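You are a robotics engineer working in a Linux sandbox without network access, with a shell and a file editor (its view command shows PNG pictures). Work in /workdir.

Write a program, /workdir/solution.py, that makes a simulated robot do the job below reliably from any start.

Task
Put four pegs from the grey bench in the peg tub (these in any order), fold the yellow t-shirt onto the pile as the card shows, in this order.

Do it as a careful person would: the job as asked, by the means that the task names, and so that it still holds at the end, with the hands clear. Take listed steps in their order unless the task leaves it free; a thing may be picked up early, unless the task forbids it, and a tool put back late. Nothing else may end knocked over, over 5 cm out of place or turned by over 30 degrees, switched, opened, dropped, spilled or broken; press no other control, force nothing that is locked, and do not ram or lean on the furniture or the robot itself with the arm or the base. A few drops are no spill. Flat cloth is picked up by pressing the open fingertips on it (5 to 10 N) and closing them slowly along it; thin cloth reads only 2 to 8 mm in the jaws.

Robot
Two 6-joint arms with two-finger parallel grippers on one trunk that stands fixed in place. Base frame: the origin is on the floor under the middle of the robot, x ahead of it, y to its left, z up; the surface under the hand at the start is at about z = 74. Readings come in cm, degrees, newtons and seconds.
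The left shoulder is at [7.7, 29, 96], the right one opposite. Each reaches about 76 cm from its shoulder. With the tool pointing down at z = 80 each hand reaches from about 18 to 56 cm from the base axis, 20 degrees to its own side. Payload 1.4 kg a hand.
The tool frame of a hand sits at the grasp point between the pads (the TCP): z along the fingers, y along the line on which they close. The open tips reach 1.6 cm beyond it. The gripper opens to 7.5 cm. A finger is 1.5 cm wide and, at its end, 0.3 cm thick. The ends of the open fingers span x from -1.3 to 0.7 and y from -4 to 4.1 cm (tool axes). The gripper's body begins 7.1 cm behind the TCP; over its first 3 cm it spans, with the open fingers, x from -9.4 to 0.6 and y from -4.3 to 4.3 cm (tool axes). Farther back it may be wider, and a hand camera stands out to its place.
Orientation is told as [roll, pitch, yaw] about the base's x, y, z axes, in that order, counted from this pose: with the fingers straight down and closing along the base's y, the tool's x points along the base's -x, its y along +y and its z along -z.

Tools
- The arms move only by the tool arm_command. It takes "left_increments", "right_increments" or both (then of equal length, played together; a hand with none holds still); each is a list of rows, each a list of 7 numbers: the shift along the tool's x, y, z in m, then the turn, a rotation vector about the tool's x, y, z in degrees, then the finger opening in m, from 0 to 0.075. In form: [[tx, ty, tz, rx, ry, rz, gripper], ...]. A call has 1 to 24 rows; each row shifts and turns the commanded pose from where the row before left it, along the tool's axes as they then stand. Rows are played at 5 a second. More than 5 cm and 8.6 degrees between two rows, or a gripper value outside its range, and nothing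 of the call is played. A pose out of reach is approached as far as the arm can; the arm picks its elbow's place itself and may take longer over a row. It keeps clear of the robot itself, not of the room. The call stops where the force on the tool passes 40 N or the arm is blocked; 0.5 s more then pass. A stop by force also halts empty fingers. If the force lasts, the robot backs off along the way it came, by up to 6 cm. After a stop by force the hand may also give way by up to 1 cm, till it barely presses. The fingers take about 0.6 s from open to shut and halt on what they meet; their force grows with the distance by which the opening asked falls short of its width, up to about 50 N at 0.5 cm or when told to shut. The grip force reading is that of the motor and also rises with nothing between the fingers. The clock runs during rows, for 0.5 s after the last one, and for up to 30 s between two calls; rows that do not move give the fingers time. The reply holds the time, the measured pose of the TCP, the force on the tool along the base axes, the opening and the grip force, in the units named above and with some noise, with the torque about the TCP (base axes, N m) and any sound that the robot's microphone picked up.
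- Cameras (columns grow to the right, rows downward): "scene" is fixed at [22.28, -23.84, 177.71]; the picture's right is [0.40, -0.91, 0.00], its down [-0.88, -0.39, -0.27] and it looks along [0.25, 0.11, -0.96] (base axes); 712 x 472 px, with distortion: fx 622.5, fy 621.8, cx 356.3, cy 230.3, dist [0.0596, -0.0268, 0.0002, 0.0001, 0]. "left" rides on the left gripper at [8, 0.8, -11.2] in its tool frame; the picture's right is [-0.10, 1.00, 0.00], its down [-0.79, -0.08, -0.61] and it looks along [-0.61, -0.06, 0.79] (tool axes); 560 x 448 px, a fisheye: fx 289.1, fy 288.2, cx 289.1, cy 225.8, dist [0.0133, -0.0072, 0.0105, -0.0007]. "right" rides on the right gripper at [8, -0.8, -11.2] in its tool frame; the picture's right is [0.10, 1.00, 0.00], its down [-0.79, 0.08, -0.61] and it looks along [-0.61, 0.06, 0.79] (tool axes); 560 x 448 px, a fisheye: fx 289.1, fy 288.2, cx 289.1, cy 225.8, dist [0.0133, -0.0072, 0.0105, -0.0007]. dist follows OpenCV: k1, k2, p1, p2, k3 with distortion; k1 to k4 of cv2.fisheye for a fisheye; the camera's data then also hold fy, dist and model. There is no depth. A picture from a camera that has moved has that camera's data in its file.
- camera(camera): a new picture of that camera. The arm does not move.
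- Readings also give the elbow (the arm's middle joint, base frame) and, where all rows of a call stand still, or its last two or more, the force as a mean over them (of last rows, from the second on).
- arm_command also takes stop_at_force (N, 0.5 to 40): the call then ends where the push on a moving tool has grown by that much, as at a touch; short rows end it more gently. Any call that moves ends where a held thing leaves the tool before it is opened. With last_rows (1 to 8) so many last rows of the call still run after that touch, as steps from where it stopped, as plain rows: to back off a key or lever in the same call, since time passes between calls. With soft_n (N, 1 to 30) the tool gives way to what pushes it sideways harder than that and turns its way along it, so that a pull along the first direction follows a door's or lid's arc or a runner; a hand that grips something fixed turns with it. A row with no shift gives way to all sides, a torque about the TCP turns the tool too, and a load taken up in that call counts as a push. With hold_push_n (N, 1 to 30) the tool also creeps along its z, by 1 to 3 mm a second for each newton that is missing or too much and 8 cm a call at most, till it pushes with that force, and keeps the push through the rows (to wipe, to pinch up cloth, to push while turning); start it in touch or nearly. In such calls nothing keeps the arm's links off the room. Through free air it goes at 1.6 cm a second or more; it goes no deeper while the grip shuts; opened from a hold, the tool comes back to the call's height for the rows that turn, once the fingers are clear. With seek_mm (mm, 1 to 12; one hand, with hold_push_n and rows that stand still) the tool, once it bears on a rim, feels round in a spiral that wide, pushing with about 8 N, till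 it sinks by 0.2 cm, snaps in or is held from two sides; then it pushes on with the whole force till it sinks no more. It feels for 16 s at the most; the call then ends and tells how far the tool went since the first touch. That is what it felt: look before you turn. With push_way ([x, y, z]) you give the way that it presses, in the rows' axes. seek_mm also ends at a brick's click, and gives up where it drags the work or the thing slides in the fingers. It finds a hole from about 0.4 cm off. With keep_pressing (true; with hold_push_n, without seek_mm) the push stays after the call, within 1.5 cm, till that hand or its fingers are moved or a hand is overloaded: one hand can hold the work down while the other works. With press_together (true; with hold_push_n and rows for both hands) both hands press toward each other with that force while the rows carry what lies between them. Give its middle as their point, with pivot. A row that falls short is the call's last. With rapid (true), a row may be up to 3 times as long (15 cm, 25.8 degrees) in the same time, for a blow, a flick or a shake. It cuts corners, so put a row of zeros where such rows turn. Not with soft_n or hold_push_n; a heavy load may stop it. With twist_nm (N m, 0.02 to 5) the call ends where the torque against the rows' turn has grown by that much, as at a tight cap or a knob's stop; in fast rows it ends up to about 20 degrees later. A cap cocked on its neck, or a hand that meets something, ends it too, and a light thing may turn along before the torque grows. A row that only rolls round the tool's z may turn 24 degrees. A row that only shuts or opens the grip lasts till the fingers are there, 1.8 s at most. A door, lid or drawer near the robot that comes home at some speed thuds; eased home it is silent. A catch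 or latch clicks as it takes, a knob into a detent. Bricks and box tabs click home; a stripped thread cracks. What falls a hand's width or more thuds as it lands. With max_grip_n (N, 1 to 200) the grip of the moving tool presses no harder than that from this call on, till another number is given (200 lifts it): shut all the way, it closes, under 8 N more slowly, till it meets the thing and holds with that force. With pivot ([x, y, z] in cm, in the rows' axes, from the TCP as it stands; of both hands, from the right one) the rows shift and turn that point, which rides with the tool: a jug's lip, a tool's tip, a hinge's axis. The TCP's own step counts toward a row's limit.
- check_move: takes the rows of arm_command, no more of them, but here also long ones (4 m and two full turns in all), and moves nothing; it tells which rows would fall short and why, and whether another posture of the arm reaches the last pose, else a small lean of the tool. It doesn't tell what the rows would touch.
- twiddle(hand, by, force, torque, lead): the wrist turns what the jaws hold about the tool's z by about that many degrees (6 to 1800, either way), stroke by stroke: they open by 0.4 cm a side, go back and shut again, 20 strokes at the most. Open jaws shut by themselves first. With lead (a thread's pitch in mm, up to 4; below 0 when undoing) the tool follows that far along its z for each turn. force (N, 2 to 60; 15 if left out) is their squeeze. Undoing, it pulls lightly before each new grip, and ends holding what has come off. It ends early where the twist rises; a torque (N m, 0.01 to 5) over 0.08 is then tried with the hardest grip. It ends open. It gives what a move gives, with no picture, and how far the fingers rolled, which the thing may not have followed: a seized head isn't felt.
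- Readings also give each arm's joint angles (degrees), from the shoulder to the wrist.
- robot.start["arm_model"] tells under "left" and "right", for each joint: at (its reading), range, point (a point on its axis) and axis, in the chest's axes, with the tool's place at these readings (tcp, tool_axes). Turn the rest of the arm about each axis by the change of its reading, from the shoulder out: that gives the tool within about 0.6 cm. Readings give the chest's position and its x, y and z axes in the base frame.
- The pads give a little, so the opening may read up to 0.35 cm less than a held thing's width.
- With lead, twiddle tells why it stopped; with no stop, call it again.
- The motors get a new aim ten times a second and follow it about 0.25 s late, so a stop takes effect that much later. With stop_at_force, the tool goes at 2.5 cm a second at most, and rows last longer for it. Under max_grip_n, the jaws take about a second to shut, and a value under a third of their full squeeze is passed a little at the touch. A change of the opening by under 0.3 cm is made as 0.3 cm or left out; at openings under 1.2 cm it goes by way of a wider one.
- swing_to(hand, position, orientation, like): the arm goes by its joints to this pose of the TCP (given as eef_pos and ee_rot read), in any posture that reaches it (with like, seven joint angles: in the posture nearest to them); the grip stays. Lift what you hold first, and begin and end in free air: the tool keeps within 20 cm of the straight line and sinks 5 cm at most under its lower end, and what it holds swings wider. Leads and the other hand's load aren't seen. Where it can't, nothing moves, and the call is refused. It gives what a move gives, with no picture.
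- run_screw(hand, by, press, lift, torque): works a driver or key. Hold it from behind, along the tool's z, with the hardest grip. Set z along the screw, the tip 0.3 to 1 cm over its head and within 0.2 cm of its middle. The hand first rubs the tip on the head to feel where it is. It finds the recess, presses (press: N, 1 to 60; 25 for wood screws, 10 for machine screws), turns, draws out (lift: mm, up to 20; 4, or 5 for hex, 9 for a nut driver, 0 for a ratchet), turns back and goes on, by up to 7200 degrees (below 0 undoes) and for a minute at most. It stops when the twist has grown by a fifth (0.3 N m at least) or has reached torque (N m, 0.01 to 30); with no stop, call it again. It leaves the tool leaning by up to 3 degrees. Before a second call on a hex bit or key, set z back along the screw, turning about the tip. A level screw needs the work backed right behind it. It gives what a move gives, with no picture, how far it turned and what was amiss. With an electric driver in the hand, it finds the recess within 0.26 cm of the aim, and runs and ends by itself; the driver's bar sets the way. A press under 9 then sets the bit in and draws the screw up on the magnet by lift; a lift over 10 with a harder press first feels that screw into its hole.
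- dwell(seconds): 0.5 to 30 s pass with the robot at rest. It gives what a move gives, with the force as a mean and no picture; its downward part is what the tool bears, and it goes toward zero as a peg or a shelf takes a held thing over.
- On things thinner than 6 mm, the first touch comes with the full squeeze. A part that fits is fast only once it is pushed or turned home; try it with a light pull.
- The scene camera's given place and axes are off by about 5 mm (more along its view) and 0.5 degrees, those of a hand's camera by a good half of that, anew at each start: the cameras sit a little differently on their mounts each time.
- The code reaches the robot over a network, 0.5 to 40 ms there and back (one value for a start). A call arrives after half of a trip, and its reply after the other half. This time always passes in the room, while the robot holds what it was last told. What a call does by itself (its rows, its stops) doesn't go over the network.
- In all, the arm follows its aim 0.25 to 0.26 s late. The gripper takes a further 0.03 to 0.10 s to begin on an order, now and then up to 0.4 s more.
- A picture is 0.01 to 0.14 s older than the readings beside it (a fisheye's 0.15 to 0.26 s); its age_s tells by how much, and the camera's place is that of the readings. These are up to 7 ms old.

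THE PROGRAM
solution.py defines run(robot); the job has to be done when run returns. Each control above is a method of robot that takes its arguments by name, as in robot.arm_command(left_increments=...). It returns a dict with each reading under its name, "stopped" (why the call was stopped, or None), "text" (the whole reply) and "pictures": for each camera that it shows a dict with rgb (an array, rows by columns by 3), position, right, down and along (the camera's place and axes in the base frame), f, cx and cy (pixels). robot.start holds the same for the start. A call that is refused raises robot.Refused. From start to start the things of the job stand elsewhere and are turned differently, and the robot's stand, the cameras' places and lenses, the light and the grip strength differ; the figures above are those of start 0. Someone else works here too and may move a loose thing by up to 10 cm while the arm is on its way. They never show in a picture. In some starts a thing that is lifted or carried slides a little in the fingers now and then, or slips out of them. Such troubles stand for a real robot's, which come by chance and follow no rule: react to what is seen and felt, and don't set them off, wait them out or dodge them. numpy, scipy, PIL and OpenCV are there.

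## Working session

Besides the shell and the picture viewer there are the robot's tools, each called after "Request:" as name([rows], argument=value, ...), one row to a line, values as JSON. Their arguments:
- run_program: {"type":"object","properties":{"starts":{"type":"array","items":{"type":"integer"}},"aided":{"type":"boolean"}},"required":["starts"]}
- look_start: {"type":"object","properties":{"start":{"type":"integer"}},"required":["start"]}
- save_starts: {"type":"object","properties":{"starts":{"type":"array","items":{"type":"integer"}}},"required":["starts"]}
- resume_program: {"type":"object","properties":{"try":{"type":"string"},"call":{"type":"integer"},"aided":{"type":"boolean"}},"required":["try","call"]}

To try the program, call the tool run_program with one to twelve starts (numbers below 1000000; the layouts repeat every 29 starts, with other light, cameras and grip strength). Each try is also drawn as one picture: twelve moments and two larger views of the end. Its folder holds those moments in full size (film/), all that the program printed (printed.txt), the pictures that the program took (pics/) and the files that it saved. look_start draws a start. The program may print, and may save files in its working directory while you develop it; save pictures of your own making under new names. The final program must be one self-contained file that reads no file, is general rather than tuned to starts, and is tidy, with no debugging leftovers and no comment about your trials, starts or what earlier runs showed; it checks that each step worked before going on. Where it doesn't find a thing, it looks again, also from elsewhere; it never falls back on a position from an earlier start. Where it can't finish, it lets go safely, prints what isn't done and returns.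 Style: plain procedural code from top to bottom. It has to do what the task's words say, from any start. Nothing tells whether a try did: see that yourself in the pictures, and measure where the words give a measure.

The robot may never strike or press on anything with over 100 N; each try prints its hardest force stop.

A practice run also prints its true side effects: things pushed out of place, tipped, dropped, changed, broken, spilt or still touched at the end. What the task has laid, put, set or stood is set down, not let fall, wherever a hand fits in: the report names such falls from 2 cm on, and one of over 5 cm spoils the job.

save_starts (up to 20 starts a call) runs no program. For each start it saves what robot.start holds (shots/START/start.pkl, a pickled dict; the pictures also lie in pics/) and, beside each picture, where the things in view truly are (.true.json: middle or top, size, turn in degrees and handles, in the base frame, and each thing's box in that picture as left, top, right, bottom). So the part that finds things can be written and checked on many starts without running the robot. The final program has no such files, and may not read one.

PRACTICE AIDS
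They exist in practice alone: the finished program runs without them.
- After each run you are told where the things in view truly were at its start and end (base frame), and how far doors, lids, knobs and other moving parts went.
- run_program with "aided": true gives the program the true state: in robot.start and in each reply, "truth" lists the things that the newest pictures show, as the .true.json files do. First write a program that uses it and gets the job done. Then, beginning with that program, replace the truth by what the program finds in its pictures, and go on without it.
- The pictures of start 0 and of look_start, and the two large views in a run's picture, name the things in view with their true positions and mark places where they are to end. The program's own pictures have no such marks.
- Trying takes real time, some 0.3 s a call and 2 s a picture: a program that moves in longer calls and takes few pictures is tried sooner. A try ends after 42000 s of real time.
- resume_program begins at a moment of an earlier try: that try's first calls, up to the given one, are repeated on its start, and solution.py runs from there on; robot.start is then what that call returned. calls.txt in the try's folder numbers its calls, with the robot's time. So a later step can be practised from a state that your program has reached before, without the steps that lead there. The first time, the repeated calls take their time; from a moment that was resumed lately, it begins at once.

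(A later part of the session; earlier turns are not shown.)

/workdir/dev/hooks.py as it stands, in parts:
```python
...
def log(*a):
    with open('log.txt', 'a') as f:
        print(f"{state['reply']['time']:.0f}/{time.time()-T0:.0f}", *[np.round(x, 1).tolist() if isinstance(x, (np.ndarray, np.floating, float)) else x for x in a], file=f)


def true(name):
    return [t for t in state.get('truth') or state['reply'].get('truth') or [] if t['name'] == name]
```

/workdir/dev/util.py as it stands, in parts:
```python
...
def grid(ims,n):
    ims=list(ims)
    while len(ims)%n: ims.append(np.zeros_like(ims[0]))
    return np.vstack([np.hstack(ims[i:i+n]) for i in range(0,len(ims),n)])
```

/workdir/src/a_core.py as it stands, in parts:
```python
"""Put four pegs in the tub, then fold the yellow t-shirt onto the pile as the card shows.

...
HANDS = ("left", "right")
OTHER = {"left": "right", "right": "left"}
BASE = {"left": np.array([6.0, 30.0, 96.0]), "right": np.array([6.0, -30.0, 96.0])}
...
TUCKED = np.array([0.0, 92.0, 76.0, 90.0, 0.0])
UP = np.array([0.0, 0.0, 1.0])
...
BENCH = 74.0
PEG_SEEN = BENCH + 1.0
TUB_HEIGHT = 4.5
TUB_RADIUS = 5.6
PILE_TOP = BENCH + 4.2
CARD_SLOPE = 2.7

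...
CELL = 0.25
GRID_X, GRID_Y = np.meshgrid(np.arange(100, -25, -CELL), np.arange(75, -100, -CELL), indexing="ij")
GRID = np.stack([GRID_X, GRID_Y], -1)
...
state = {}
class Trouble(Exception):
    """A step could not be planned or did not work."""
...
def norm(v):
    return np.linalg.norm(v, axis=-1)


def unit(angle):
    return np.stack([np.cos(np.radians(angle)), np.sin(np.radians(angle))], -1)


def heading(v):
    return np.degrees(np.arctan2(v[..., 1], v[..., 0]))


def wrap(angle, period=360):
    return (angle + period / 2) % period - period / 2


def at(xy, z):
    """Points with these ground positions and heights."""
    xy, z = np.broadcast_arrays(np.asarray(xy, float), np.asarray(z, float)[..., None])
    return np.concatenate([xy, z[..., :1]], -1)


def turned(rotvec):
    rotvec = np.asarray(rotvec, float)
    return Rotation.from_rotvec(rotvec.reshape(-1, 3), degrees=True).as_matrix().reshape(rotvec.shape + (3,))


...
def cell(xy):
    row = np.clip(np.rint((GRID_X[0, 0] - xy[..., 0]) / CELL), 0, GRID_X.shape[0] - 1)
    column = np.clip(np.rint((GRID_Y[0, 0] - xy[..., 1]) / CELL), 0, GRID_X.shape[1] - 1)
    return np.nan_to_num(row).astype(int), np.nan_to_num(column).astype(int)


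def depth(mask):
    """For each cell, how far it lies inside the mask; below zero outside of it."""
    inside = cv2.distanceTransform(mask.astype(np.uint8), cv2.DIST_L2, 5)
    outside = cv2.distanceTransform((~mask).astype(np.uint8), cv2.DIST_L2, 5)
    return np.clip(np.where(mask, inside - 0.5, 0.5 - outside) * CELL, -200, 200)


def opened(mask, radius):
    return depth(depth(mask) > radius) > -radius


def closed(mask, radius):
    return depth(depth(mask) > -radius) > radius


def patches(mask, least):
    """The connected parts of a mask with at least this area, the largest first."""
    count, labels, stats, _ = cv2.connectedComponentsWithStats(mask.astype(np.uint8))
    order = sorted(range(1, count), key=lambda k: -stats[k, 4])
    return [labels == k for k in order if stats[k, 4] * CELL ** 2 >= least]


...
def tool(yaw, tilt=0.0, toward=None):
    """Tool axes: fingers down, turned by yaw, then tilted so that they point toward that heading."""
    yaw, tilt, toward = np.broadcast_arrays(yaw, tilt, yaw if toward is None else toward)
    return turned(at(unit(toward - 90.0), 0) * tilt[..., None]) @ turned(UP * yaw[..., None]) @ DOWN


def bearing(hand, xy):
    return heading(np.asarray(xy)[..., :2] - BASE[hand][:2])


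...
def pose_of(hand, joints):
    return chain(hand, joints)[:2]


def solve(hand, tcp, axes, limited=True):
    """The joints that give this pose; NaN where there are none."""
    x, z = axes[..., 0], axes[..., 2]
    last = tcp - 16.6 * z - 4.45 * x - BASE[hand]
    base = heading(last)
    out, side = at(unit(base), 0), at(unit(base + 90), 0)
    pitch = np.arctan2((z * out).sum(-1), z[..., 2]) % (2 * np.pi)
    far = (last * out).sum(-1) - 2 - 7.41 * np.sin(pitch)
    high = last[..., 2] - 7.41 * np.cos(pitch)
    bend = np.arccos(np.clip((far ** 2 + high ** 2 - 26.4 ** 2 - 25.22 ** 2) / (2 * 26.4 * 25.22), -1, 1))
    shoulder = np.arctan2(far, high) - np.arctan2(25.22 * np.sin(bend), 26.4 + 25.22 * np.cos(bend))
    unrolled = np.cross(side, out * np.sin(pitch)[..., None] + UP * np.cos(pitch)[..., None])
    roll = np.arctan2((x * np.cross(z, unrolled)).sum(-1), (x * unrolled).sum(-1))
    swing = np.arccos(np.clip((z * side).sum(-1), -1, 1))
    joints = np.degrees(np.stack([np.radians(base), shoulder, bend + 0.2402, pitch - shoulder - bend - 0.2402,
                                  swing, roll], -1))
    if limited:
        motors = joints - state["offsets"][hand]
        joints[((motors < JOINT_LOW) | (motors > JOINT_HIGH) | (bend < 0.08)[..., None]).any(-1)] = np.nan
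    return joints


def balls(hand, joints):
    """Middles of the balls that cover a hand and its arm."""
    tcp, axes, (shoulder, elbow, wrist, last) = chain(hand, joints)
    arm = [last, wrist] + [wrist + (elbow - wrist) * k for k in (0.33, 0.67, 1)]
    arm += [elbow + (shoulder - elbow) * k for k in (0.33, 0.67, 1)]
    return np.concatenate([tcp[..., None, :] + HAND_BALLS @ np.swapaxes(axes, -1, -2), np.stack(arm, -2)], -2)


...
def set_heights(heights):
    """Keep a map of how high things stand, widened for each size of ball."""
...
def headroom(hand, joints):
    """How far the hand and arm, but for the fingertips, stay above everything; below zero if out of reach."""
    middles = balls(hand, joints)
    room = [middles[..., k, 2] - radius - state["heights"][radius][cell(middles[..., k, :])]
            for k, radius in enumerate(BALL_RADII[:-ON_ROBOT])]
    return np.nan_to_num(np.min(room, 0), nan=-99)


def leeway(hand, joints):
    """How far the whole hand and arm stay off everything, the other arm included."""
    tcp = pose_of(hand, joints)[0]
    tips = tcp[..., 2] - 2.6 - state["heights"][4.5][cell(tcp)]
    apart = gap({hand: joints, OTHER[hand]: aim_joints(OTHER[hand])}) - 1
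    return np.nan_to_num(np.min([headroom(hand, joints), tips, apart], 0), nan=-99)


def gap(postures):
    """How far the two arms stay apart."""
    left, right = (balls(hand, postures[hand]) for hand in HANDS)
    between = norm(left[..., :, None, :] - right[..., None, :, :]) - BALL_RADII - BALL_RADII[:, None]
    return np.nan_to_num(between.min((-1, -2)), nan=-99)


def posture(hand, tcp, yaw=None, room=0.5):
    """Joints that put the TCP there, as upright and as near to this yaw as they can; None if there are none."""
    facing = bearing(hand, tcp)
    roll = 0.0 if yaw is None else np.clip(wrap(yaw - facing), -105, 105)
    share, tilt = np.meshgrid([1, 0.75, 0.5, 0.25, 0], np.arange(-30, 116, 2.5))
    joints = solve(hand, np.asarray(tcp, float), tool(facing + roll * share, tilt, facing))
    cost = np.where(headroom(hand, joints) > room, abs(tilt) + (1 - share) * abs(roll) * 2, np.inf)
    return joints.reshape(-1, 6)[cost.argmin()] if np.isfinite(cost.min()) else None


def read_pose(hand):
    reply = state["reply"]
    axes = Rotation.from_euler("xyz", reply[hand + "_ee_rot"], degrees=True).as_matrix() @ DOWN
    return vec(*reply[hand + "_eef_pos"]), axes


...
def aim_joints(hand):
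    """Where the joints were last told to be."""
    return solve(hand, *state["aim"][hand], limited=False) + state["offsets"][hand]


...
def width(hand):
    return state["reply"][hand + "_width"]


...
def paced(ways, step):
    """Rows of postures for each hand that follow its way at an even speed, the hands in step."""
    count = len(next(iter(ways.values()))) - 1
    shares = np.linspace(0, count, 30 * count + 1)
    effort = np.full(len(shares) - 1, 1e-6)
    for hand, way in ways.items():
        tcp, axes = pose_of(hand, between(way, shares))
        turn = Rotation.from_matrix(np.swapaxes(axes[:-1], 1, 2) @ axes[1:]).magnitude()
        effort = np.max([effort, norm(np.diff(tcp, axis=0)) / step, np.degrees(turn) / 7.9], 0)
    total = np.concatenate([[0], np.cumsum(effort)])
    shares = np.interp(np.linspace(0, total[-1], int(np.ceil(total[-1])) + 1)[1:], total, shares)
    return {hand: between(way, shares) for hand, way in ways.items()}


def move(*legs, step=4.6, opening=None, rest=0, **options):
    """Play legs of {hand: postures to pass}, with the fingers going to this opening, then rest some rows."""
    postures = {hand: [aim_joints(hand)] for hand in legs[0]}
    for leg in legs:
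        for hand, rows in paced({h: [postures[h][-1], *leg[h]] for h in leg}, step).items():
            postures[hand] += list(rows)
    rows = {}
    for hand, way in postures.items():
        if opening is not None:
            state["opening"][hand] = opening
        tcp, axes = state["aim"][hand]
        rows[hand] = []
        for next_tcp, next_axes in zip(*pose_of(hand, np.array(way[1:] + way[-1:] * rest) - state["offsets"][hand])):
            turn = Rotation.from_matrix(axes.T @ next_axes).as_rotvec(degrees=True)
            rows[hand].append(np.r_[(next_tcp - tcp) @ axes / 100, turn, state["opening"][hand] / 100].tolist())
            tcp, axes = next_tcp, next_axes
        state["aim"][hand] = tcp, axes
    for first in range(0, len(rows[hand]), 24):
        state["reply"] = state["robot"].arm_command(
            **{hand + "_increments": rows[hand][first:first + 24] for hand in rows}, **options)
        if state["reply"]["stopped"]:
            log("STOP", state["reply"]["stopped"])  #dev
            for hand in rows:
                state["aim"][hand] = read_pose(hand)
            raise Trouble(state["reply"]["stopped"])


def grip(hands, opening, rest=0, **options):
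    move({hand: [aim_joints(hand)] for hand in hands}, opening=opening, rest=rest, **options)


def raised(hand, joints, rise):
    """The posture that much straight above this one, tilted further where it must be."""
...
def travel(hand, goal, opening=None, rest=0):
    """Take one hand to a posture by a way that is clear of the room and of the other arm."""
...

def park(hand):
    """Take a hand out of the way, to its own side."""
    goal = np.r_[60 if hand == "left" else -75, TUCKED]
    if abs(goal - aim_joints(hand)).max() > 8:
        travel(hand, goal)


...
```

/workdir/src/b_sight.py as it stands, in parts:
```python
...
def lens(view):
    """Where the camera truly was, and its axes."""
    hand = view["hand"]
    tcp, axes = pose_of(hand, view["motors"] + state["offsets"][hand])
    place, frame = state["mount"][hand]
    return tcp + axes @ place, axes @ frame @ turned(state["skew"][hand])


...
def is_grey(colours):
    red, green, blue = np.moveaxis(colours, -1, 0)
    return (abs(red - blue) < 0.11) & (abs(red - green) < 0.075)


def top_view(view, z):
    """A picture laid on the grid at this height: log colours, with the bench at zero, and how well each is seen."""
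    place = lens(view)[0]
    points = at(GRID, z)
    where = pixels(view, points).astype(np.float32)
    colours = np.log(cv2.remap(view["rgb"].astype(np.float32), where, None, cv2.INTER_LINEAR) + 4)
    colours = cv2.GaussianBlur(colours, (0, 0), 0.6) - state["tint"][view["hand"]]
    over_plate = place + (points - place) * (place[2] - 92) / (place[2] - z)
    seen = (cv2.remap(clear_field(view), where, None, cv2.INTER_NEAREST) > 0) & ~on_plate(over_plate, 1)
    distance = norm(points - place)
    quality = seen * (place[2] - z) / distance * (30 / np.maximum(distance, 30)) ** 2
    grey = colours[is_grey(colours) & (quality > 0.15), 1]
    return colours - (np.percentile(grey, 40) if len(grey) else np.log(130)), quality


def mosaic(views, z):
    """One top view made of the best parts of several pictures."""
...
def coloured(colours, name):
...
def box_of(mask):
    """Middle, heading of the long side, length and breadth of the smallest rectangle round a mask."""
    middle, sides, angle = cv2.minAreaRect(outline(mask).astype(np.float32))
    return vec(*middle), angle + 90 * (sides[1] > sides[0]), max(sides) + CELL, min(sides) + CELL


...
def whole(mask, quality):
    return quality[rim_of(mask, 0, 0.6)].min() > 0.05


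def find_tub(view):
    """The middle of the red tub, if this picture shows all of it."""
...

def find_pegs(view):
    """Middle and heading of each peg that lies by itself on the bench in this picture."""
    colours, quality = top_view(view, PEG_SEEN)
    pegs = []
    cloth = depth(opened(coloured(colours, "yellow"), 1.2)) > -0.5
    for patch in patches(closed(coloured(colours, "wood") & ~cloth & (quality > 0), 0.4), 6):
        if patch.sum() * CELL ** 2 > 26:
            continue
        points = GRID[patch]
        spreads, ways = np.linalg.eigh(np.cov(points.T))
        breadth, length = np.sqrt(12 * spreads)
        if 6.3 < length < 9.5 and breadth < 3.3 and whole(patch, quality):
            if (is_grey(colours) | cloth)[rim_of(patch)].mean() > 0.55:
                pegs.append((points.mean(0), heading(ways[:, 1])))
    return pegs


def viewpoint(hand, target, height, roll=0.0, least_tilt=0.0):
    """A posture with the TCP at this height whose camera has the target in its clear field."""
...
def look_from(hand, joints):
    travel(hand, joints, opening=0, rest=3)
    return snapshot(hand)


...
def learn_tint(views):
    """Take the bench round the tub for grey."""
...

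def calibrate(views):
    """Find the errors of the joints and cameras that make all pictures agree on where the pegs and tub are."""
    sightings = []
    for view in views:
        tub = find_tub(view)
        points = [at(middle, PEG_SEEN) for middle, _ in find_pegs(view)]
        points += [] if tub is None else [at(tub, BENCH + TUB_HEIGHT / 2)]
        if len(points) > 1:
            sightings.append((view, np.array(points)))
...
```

View /workdir/tmp/s.png

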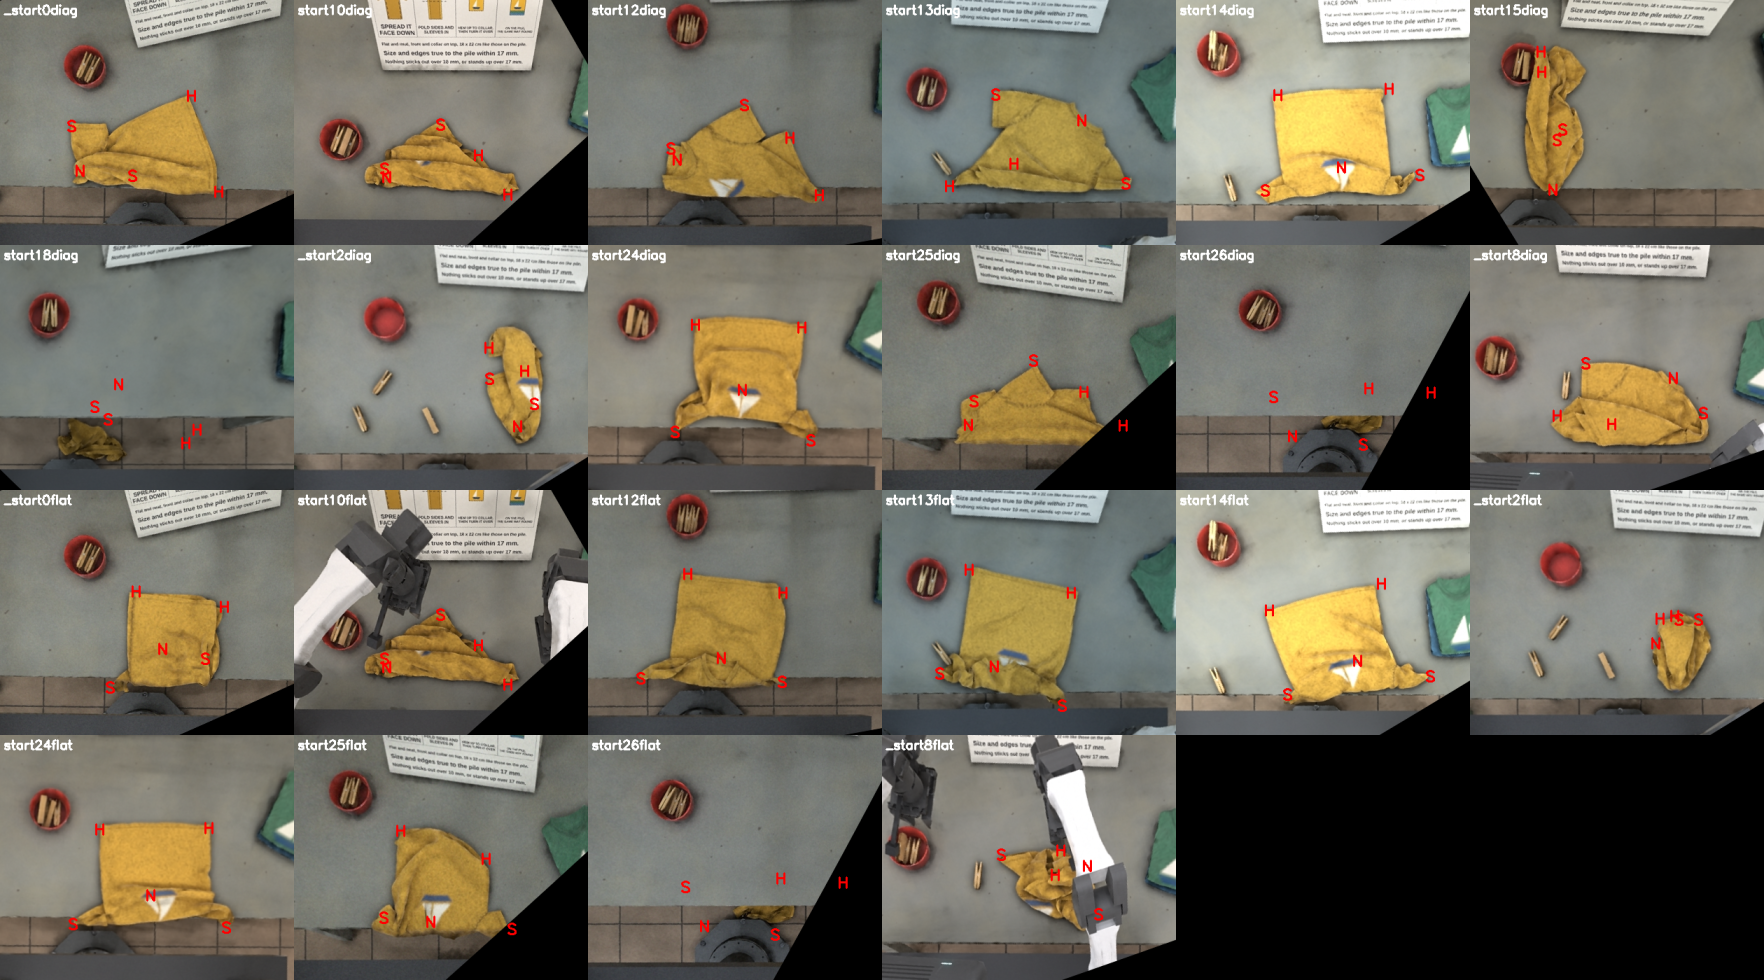

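```bash
cd /workdir; python3 - <<'E'
s=open('src/a_core.py').read()
s=s.replace("PILE_TOP = BENCH + 4.2\n","PILE_SEEN = BENCH + 3.5\n")
s=s.replace("(bend < 0.08)","(bend < 0.2)")
a=s.index("def posture(hand"); b=s.index("def read_pose")
s=s[:a]+'''def postures(hand, tcp, yaw):
    """For each point, joints that put the TCP there, as upright and as near to this yaw as they can; else NaN."""
    tilts = np.r_[np.arange(0, 50, 3.0), np.arange(50, 111, 6.0), -8, -16, -24, 10, 20, 30, 40, 50]
    inward = np.arange(len(tilts)) >= len(tilts) - 5
    facing = bearing(hand, tcp)[..., None]
    roll = np.clip(wrap(np.asarray(yaw)[..., None] - facing), -105, 105)
    joints = solve(hand, tcp[..., None, :], tool(facing + roll, tilts, np.where(inward, 180, facing)))
    cost = np.where(headroom(hand, joints) > 0.3, abs(tilts), np.inf)
    best = np.take_along_axis(joints, cost.argmin(-1)[..., None, None], -2)[..., 0, :]
    return np.where(np.isfinite(cost.min(-1))[..., None], best, np.nan)


def tip_drop(axes, opening):
    """How far the lowest fingertip is under the TCP."""
    tips = np.array([[x, y, 1.6] for x in (-0.8, 0.7) for y in (-opening / 2 - 0.2, opening / 2 + 0.2)])
    return -(axes[..., 2, :] @ tips.T).min(-1)


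def choices(*options):
    """Every combination of these options, as one flat array for each."""
    return [grid.ravel().astype(float) for grid in np.meshgrid(*options)]


'''+s[b:]
s=s.replace("""    postures = {hand: [aim_joints(hand)] for hand in legs[0]}
""","""    ways = {hand: [aim_joints(hand)] for hand in legs[0]}
""").replace("[postures[h][-1], *leg[h]]","[ways[h][-1], *leg[h]]").replace("            postures[hand] += list(rows)","            ways[hand] += list(rows)").replace("in postures.items():","in ways.items():")
s=s.replace("def gap(postures):","def gap(joints):").replace("balls(hand, postures[hand]) for","balls(hand, joints[hand]) for").replace("    between = norm(left","    apart = norm(left").replace("between.min((-1, -2))","apart.min((-1, -2))")
s=s.replace('''def park(hand):''','''def rise(hands, height, opening=None):
    """Lift these hands straight up, as far as they can go."""
    goals = {}
    for hand in hands:
        lifts = (raised(hand, aim_joints(hand), height * share) for share in (1, 0.6, 0.3))
        goals[hand] = [next((lift for lift in lifts if lift is not None), aim_joints(hand))]
    move(goals, opening=opening)


def park(hand):''')
open('src/a_core.py','w').write(s)

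s=open('src/b_sight.py').read()
s=s.replace("""    colours = np.log(cv2.remap(view["rgb"].astype(np.float32), where, None, cv2.INTER_LINEAR) + 4)
""","""    colours = cv2.remap(view["rgb"].astype(np.float32), where, None, cv2.INTER_LINEAR)
    colours = np.log(colours + 8 * np.maximum(colours - 244, 0) + 4)
""").replace('"""A picture laid on the grid at this height: log colours, with the bench at zero, and how well each is seen."""','''"""A picture laid on the grid at this height, and how well each cell is seen.

    The colours are logarithms, with the bench at zero. Highlights are stretched, as the camera clips them.
    """''')
s=s.replace('''def find_pegs(view):''','''def find_sail(view, z=PILE_SEEN):
    """The top shirt of the pile and the middle of the white sail printed on it, if this picture shows the sail."""
    colours, quality = top_view(view, z)
    for patch in patches(coloured(colours, "green") & (quality > 0), 120):
        top = opened(ndimage.binary_fill_holes(closed(patch, 2.5)), 1)
        sail = (depth(top) > 0.5) & (colours[..., 0] > 0.1) & (abs(colours[..., 0] - colours[..., 2]) < 0.2)
        if top.sum() * CELL ** 2 < 600 and 18 < sail.sum() * CELL ** 2 < 65 and whole(closed(sail, 1), quality):
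            return top, GRID[sail].mean(0), whole(top, quality)


def find_pegs(view):''')
a=s.index("def calibrate(views)")
s=s[:a]+'''def sight_lines(views):
    """Match the pegs, the tub and the sail between pictures: their places, and each picture's rays to them."""
    sightings = []
    for view in views:
        tub, sail = find_tub(view), find_sail(view)
        points = [at(middle, PEG_SEEN) for middle, _ in find_pegs(view)]
        points += [] if tub is None else [at(tub, BENCH + TUB_HEIGHT / 2)]
        sightings.append((view, np.reshape(points, (-1, 3)), None if sail is None else at(sail[1], PILE_SEEN)))
    sails = [sail for _, _, sail in sightings if sail is not None]
    counts = np.array([len(points) for _, points, _ in sightings])
    if (counts > 1).sum() < 4 or not sails:
        raise Trouble("the pegs, the tub and the pile were not seen well enough")
    marks = sightings[np.where(counts > 5, 0, counts).argmax()][1]
    lines = []
    for view, points, sail in sightings:
        matches = [] if sail is None else [(sail, len(marks))]
        if len(points) > 1:
            shifts = (marks[:, None] - points).reshape(-1, 3) * (1, 1, 0)
            misses = norm((marks[:, None] - points - shifts[:, None, None]) * (1, 1, 9))
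            misses = misses[(misses.min(1).clip(0, 3).sum(1) + 0.1 * norm(shifts)).argmin()]
            matches += [(point, miss.argmin()) for point, miss in zip(points, misses.T) if miss.min() < 2.5]
        if matches:
            place, frame = lens(view)
            lines.append((view, (np.array([m[0] for m in matches]) - place) @ frame, [m[1] for m in matches]))
    return np.vstack([marks, np.median(sails, 0)]), lines


def calibrate(views):
    """Find the errors of the joints and cameras that make all pictures agree; give the sail's place."""
    marks, lines = sight_lines(views)
    blur = np.where(marks[:, 2] == BENCH + TUB_HEIGHT / 2, 0.024, 0.008)
    usual = np.r_[0, TUCKED]

    def misfit(guess):
        for hand, errors in zip(HANDS, guess[:18].reshape(2, 9)):
            state["offsets"][hand], state["skew"][hand] = errors[:6].copy(), errors[6:].copy()
        places = guess[18:].reshape(-1, 3)
        misses = [guess[:18] / np.tile([2.5] * 6 + [0.5, 0.2, 0.2], 2),
                  (places - marks)[:, 2] / np.where(marks[:, 2] == PEG_SEEN, 0.02, 0.5)]
        misses += [(pose_of(hand, usual + state["offsets"][hand])[0] - pose_of(hand, usual)[0]) / 0.7 for hand in HANDS]
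        for view, rays, which in lines:
            place, frame = lens(view)
            rays = rays @ frame.T
            miss = place + rays * (places[which, 2:] - place[2]) / rays[:, 2:] - places[which]
            miss = miss[:, :2] / (blur[which] * norm(rays) ** 2 / -rays[:, 2])[:, None]
            misses.append((miss / (1 + norm(miss)[:, None] ** 2 / 6) ** 0.4).ravel())
        return np.concatenate(misses)

    fit = optimize.least_squares(misfit, np.r_[np.zeros(18), marks.ravel()], max_nfev=40)
    log("calibrated", len(lines), np.median(abs(misfit(fit.x))), fit.x[:18], fit.x[-3:])  #dev
    misfit(fit.x)
    return fit.x[-3:]


'''
open('src/b_sight.py','w').write(s)
E
cat > src/c_bench.py <<'E'
def learn_bench(views):
    """Map where the bench is, and how high the card stands on it."""
    colours, quality = mosaic(views, BENCH)
    bare = (coloured(colours, "bench") | coloured(colours, "yellow")) & (quality > 0.02)
    bare = patches(closed(opened(closed(bare, 0.3), 1.5), 3), 1000)
    if not bare:
        raise Trouble("the bench was not made out")
    state["card"] = np.zeros(GRID_X.shape)
    printed = is_grey(colours) & (abs(colours[..., 1]) > 0.3) & (quality > 0.02) & (norm(GRID) > 45)
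    for card in patches(closed(opened(closed(printed, 2.5), 3), 8), 300)[:1]:
        points = GRID[card]
        inward = unit(heading(points.mean(0)) + np.arange(-45, 46))
        behind = points @ inward.T
        front = np.percentile(behind, 0.3, axis=0)
        foot = (behind < front + 2).sum(0).argmax()
        behind = GRID @ inward[foot] - front[foot] + 1
        state["card"] = np.clip(CARD_SLOPE * behind, 0, 28) * (depth(card) > -2.5)
    state["bench"] = ndimage.binary_fill_holes(bare[0]) & (state["card"] == 0)


def find_pile(view):
    """Middle and collar's heading, length and breadth of the pile's top shirt, if this picture shows all of it."""
    top, sail, all_seen = find_sail(view, state["pile_top"]) or (None, None, False)
    if all_seen:
        middle, angle, length, breadth = box_of(top)
        log("pile", middle, angle, length, breadth)  #dev
        if 19 < length < 26 and 15 < breadth < length:
            return middle, wrap(angle + 180 * ((sail - middle) @ unit(angle) > 0)), length, breadth


def map_things():
    """Bring the maps of heights and of the bench's free places up to date."""
    middle, angle, length, breadth = state["pile"]
    along, across = (abs((GRID - middle) @ unit(angle + turn)) for turn in (0, 90))
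    pile = (along < length / 2 + 1) & (across < breadth / 2 + 1)
    tub = norm(GRID - state["tub"]) < TUB_RADIUS + 0.5
    set_heights(BENCH + np.max([state["card"], pile * (state["pile_top"] - BENCH), tub * TUB_HEIGHT,
                                state["shirt"] * state["shirt_height"]], 0))
    state["free_of_tub"] = depth(state["bench"] & ~pile)
    state["free"] = depth(state["bench"] & ~pile & ~tub)
    state["obstacles"] = -depth(pile | (state["card"] > 0))


def sweep(hand, facings):
    """Pictures of the bench from a near and a far place in each of these directions."""
    park(OTHER[hand])
    stands = [solve(hand, at(BASE[hand][:2] + far * unit(facing), z), tool(facing, tilt))
              for facing in facings for far, z, tilt in ((25, 103, 6), (46, 101, 20))]
    return [look_from(hand, joints) for joints in stands if leeway(hand, joints) > 0]


def views_of(hand, target, stands):
    """Pictures of a place, taken one at a time from each (height, roll, tilt) that the hand can take."""
    park(OTHER[hand])
    for stand in stands:
        joints = viewpoint(hand, target, *stand)
        if joints is not None:
            yield look_from(hand, joints)


def nearest_hand(xy):
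    return min(HANDS, key=lambda hand: norm(xy - BASE[hand][:2]))


def seek(hand, find, place, what):
    """Look at a place, from elsewhere if need be, till this finder sees its thing."""
    for view in views_of(hand, place, ((92, 0, 0), (104, 0, 0), (98, 50, 0), (98, -50, 0), (112, 0, 20))):
        found = find(view)
        if found is not None:
            return found
    raise Trouble(f"{what} was not found")


def sails_in(views):
    return [found[1] for found in map(find_sail, views) if found]


def get_to_know():
    """Survey the bench, calibrate the arms, find the tub, the pile and the shirt; give the pictures taken."""
    views = []
    for hand, facings, more in (("right", (-50, -5, 40), (70,)), ("left", (5, -40), (45, -70))):
        seen = sweep(hand, facings)
        if not learn_tint(seen):
            seen += sweep(hand, more)
            if not learn_tint(seen):
                raise Trouble("the tub was not found")
        views += seen
    sails = sails_in(views)
    if not sails or min(sail[0] for sail in sails) < 25:
        views += sweep("right", (-90,))
        sails = sails_in(views)
    pegs = [middle for view in views for middle, _ in find_pegs(view)]
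    if not sails or not pegs:
        raise Trouble("the pile and the pegs were not both found")

    stands = ((100, 0, 0), (90, 70, 0), (100, 50, 15), (108, 0, 30), (100, -50, 15), (90, -70, 0), (88, 0, 20))
    close = [view for hand in HANDS for view in views_of(hand, np.median(pegs, 0), stands)]
    close += views_of(nearest_hand(sails[0]), np.median(sails, 0), stands)
    sail = calibrate(views + close)
    learn_bench(views)

    colours, quality = mosaic(views, BENCH + 2)
    near_bench = (depth(closed(state["bench"], 12)) > 0) & (state["card"] == 0) & (quality > 0.05)
    tub, shirt = (patches(coloured(colours, name) & near_bench, 50) for name in ("red", "yellow"))
    if not tub or not shirt:
        raise Trouble("the tub and the shirt were not both found")
    place = GRID[tub[0]].mean(0)
    state["bench"] |= (depth(tub[0]) > -4) & (state["card"] == 0)
    state.update(shirt=shirt[0], shirt_height=7, pile_top=sail[2])
    state["pile"] = seek(nearest_hand(sail[:2]), find_pile, sail[:2] + 4 * sail[:2] / norm(sail[:2]), "the pile")
    state["tub"] = seek(nearest_hand(place), find_tub, place, "the tub")
    map_things()
    return views + close


E
cat > src/d_pegs.py <<'E'
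# ---------------------------------------------------------------- the pegs and their tub

def plan_peg(hand, peg, angle, count):
    """Cost and postures (over the peg, at it, over the tub, in it) for the grip that lays this peg level in the tub."""
    flip, twist, lean, side, shift = choices((0, 180), (0, 15, -15, 30, -30, 45, -45), np.arange(-48, 49, 4),
                                             (0, 10, -10, 20, -20), (0, 1.3, -1.3))
    yaw = angle + flip + twist
    axes = turned(at(unit(yaw), 0) * side[:, None]) @ tool(yaw, lean)
    pads = peg + shift[:, None] * unit(angle)
    tcp = at(pads - axes[:, :2, 2], BENCH + 0.3 + tip_drop(axes, PEG_OPENING))
    cloth = depth(state["shirt"])
    on_cloth = np.max([cloth[cell(pads + way * unit(yaw + 90))] for way in (-2, 2)], 0)
    cost = 0.6 * abs(twist) + 0.3 * abs(lean) + 1.2 * abs(side) + 6 * abs(shift) + 10 * np.clip(on_cloth + 1, 0, 2)

    facing = bearing(hand, state["tub"])
    spot = state["tub"] + (-1) ** count * 1.1 * unit(facing + 90)
    spin = turned(UP * (facing - yaw)[:, None])
    drop = at(spot, BENCH + 0.7 + 0.8 * min(count, 2)) + (spin @ (tcp - at(peg, BENCH))[..., None])[..., 0]
    ways = np.stack([solve(hand, tcp + 4 * UP, axes), solve(hand, tcp, axes),
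                     solve(hand, drop + 5 * UP, spin @ axes), solve(hand, drop, spin @ axes)], 1)
    cost += 15 * np.clip(0.5 - headroom(hand, ways).min(1), 0, None) + 0.5 * np.clip(40 - ways[..., 2], 0, None).max(1)
    cost = np.nan_to_num(cost, nan=np.inf)
    return cost.min(), ways[cost.argmin()]


def peg_near(place, within):
    """A finder for the peg that lies nearest to a place."""
    def find(view):
        pegs = [peg for peg in find_pegs(view) if norm(peg[0] - place) < within]
        return min(pegs, key=lambda peg: norm(peg[0] - place), default=None)
    return find


def stow_peg(peg, angle, count):
    """Take the peg that was seen here and lay it in the tub."""
    hand = min(HANDS, key=lambda hand: plan_peg(hand, peg, angle, count)[0])
    peg, angle = seek(hand, peg_near(peg, 3), peg, "a peg")
    cost, (over, down, _, _) = plan_peg(hand, peg, angle, count)
    log("peg", hand, peg, angle, cost, [t["centre"] for t in true("peg") if norm(t["centre"][:2] - peg) < 3])  #dev
    if cost > 200:
        raise Trouble("a peg is out of reach")
    travel(hand, over, opening=PEG_OPENING)
    move({hand: [down]}, step=2, rest=1)
    grip([hand], 0)
    if not 1.0 < width(hand) < 2.5:
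        raise Trouble("a peg was missed")
    move({hand: [over]})
    tub, axes = seek(hand, find_tub, state["tub"], "the tub"), pose_of(hand, down)[1]
    log("tub", tub, width(hand), true("peg tub")[:1])  #dev
    if width(hand) < 1.0:
        raise Trouble("a peg slipped")
    planned, state["tub"] = state["tub"], tub
    lay_peg(hand, peg, angle, count, planned)
E
echo
```

```text
(no output)
```

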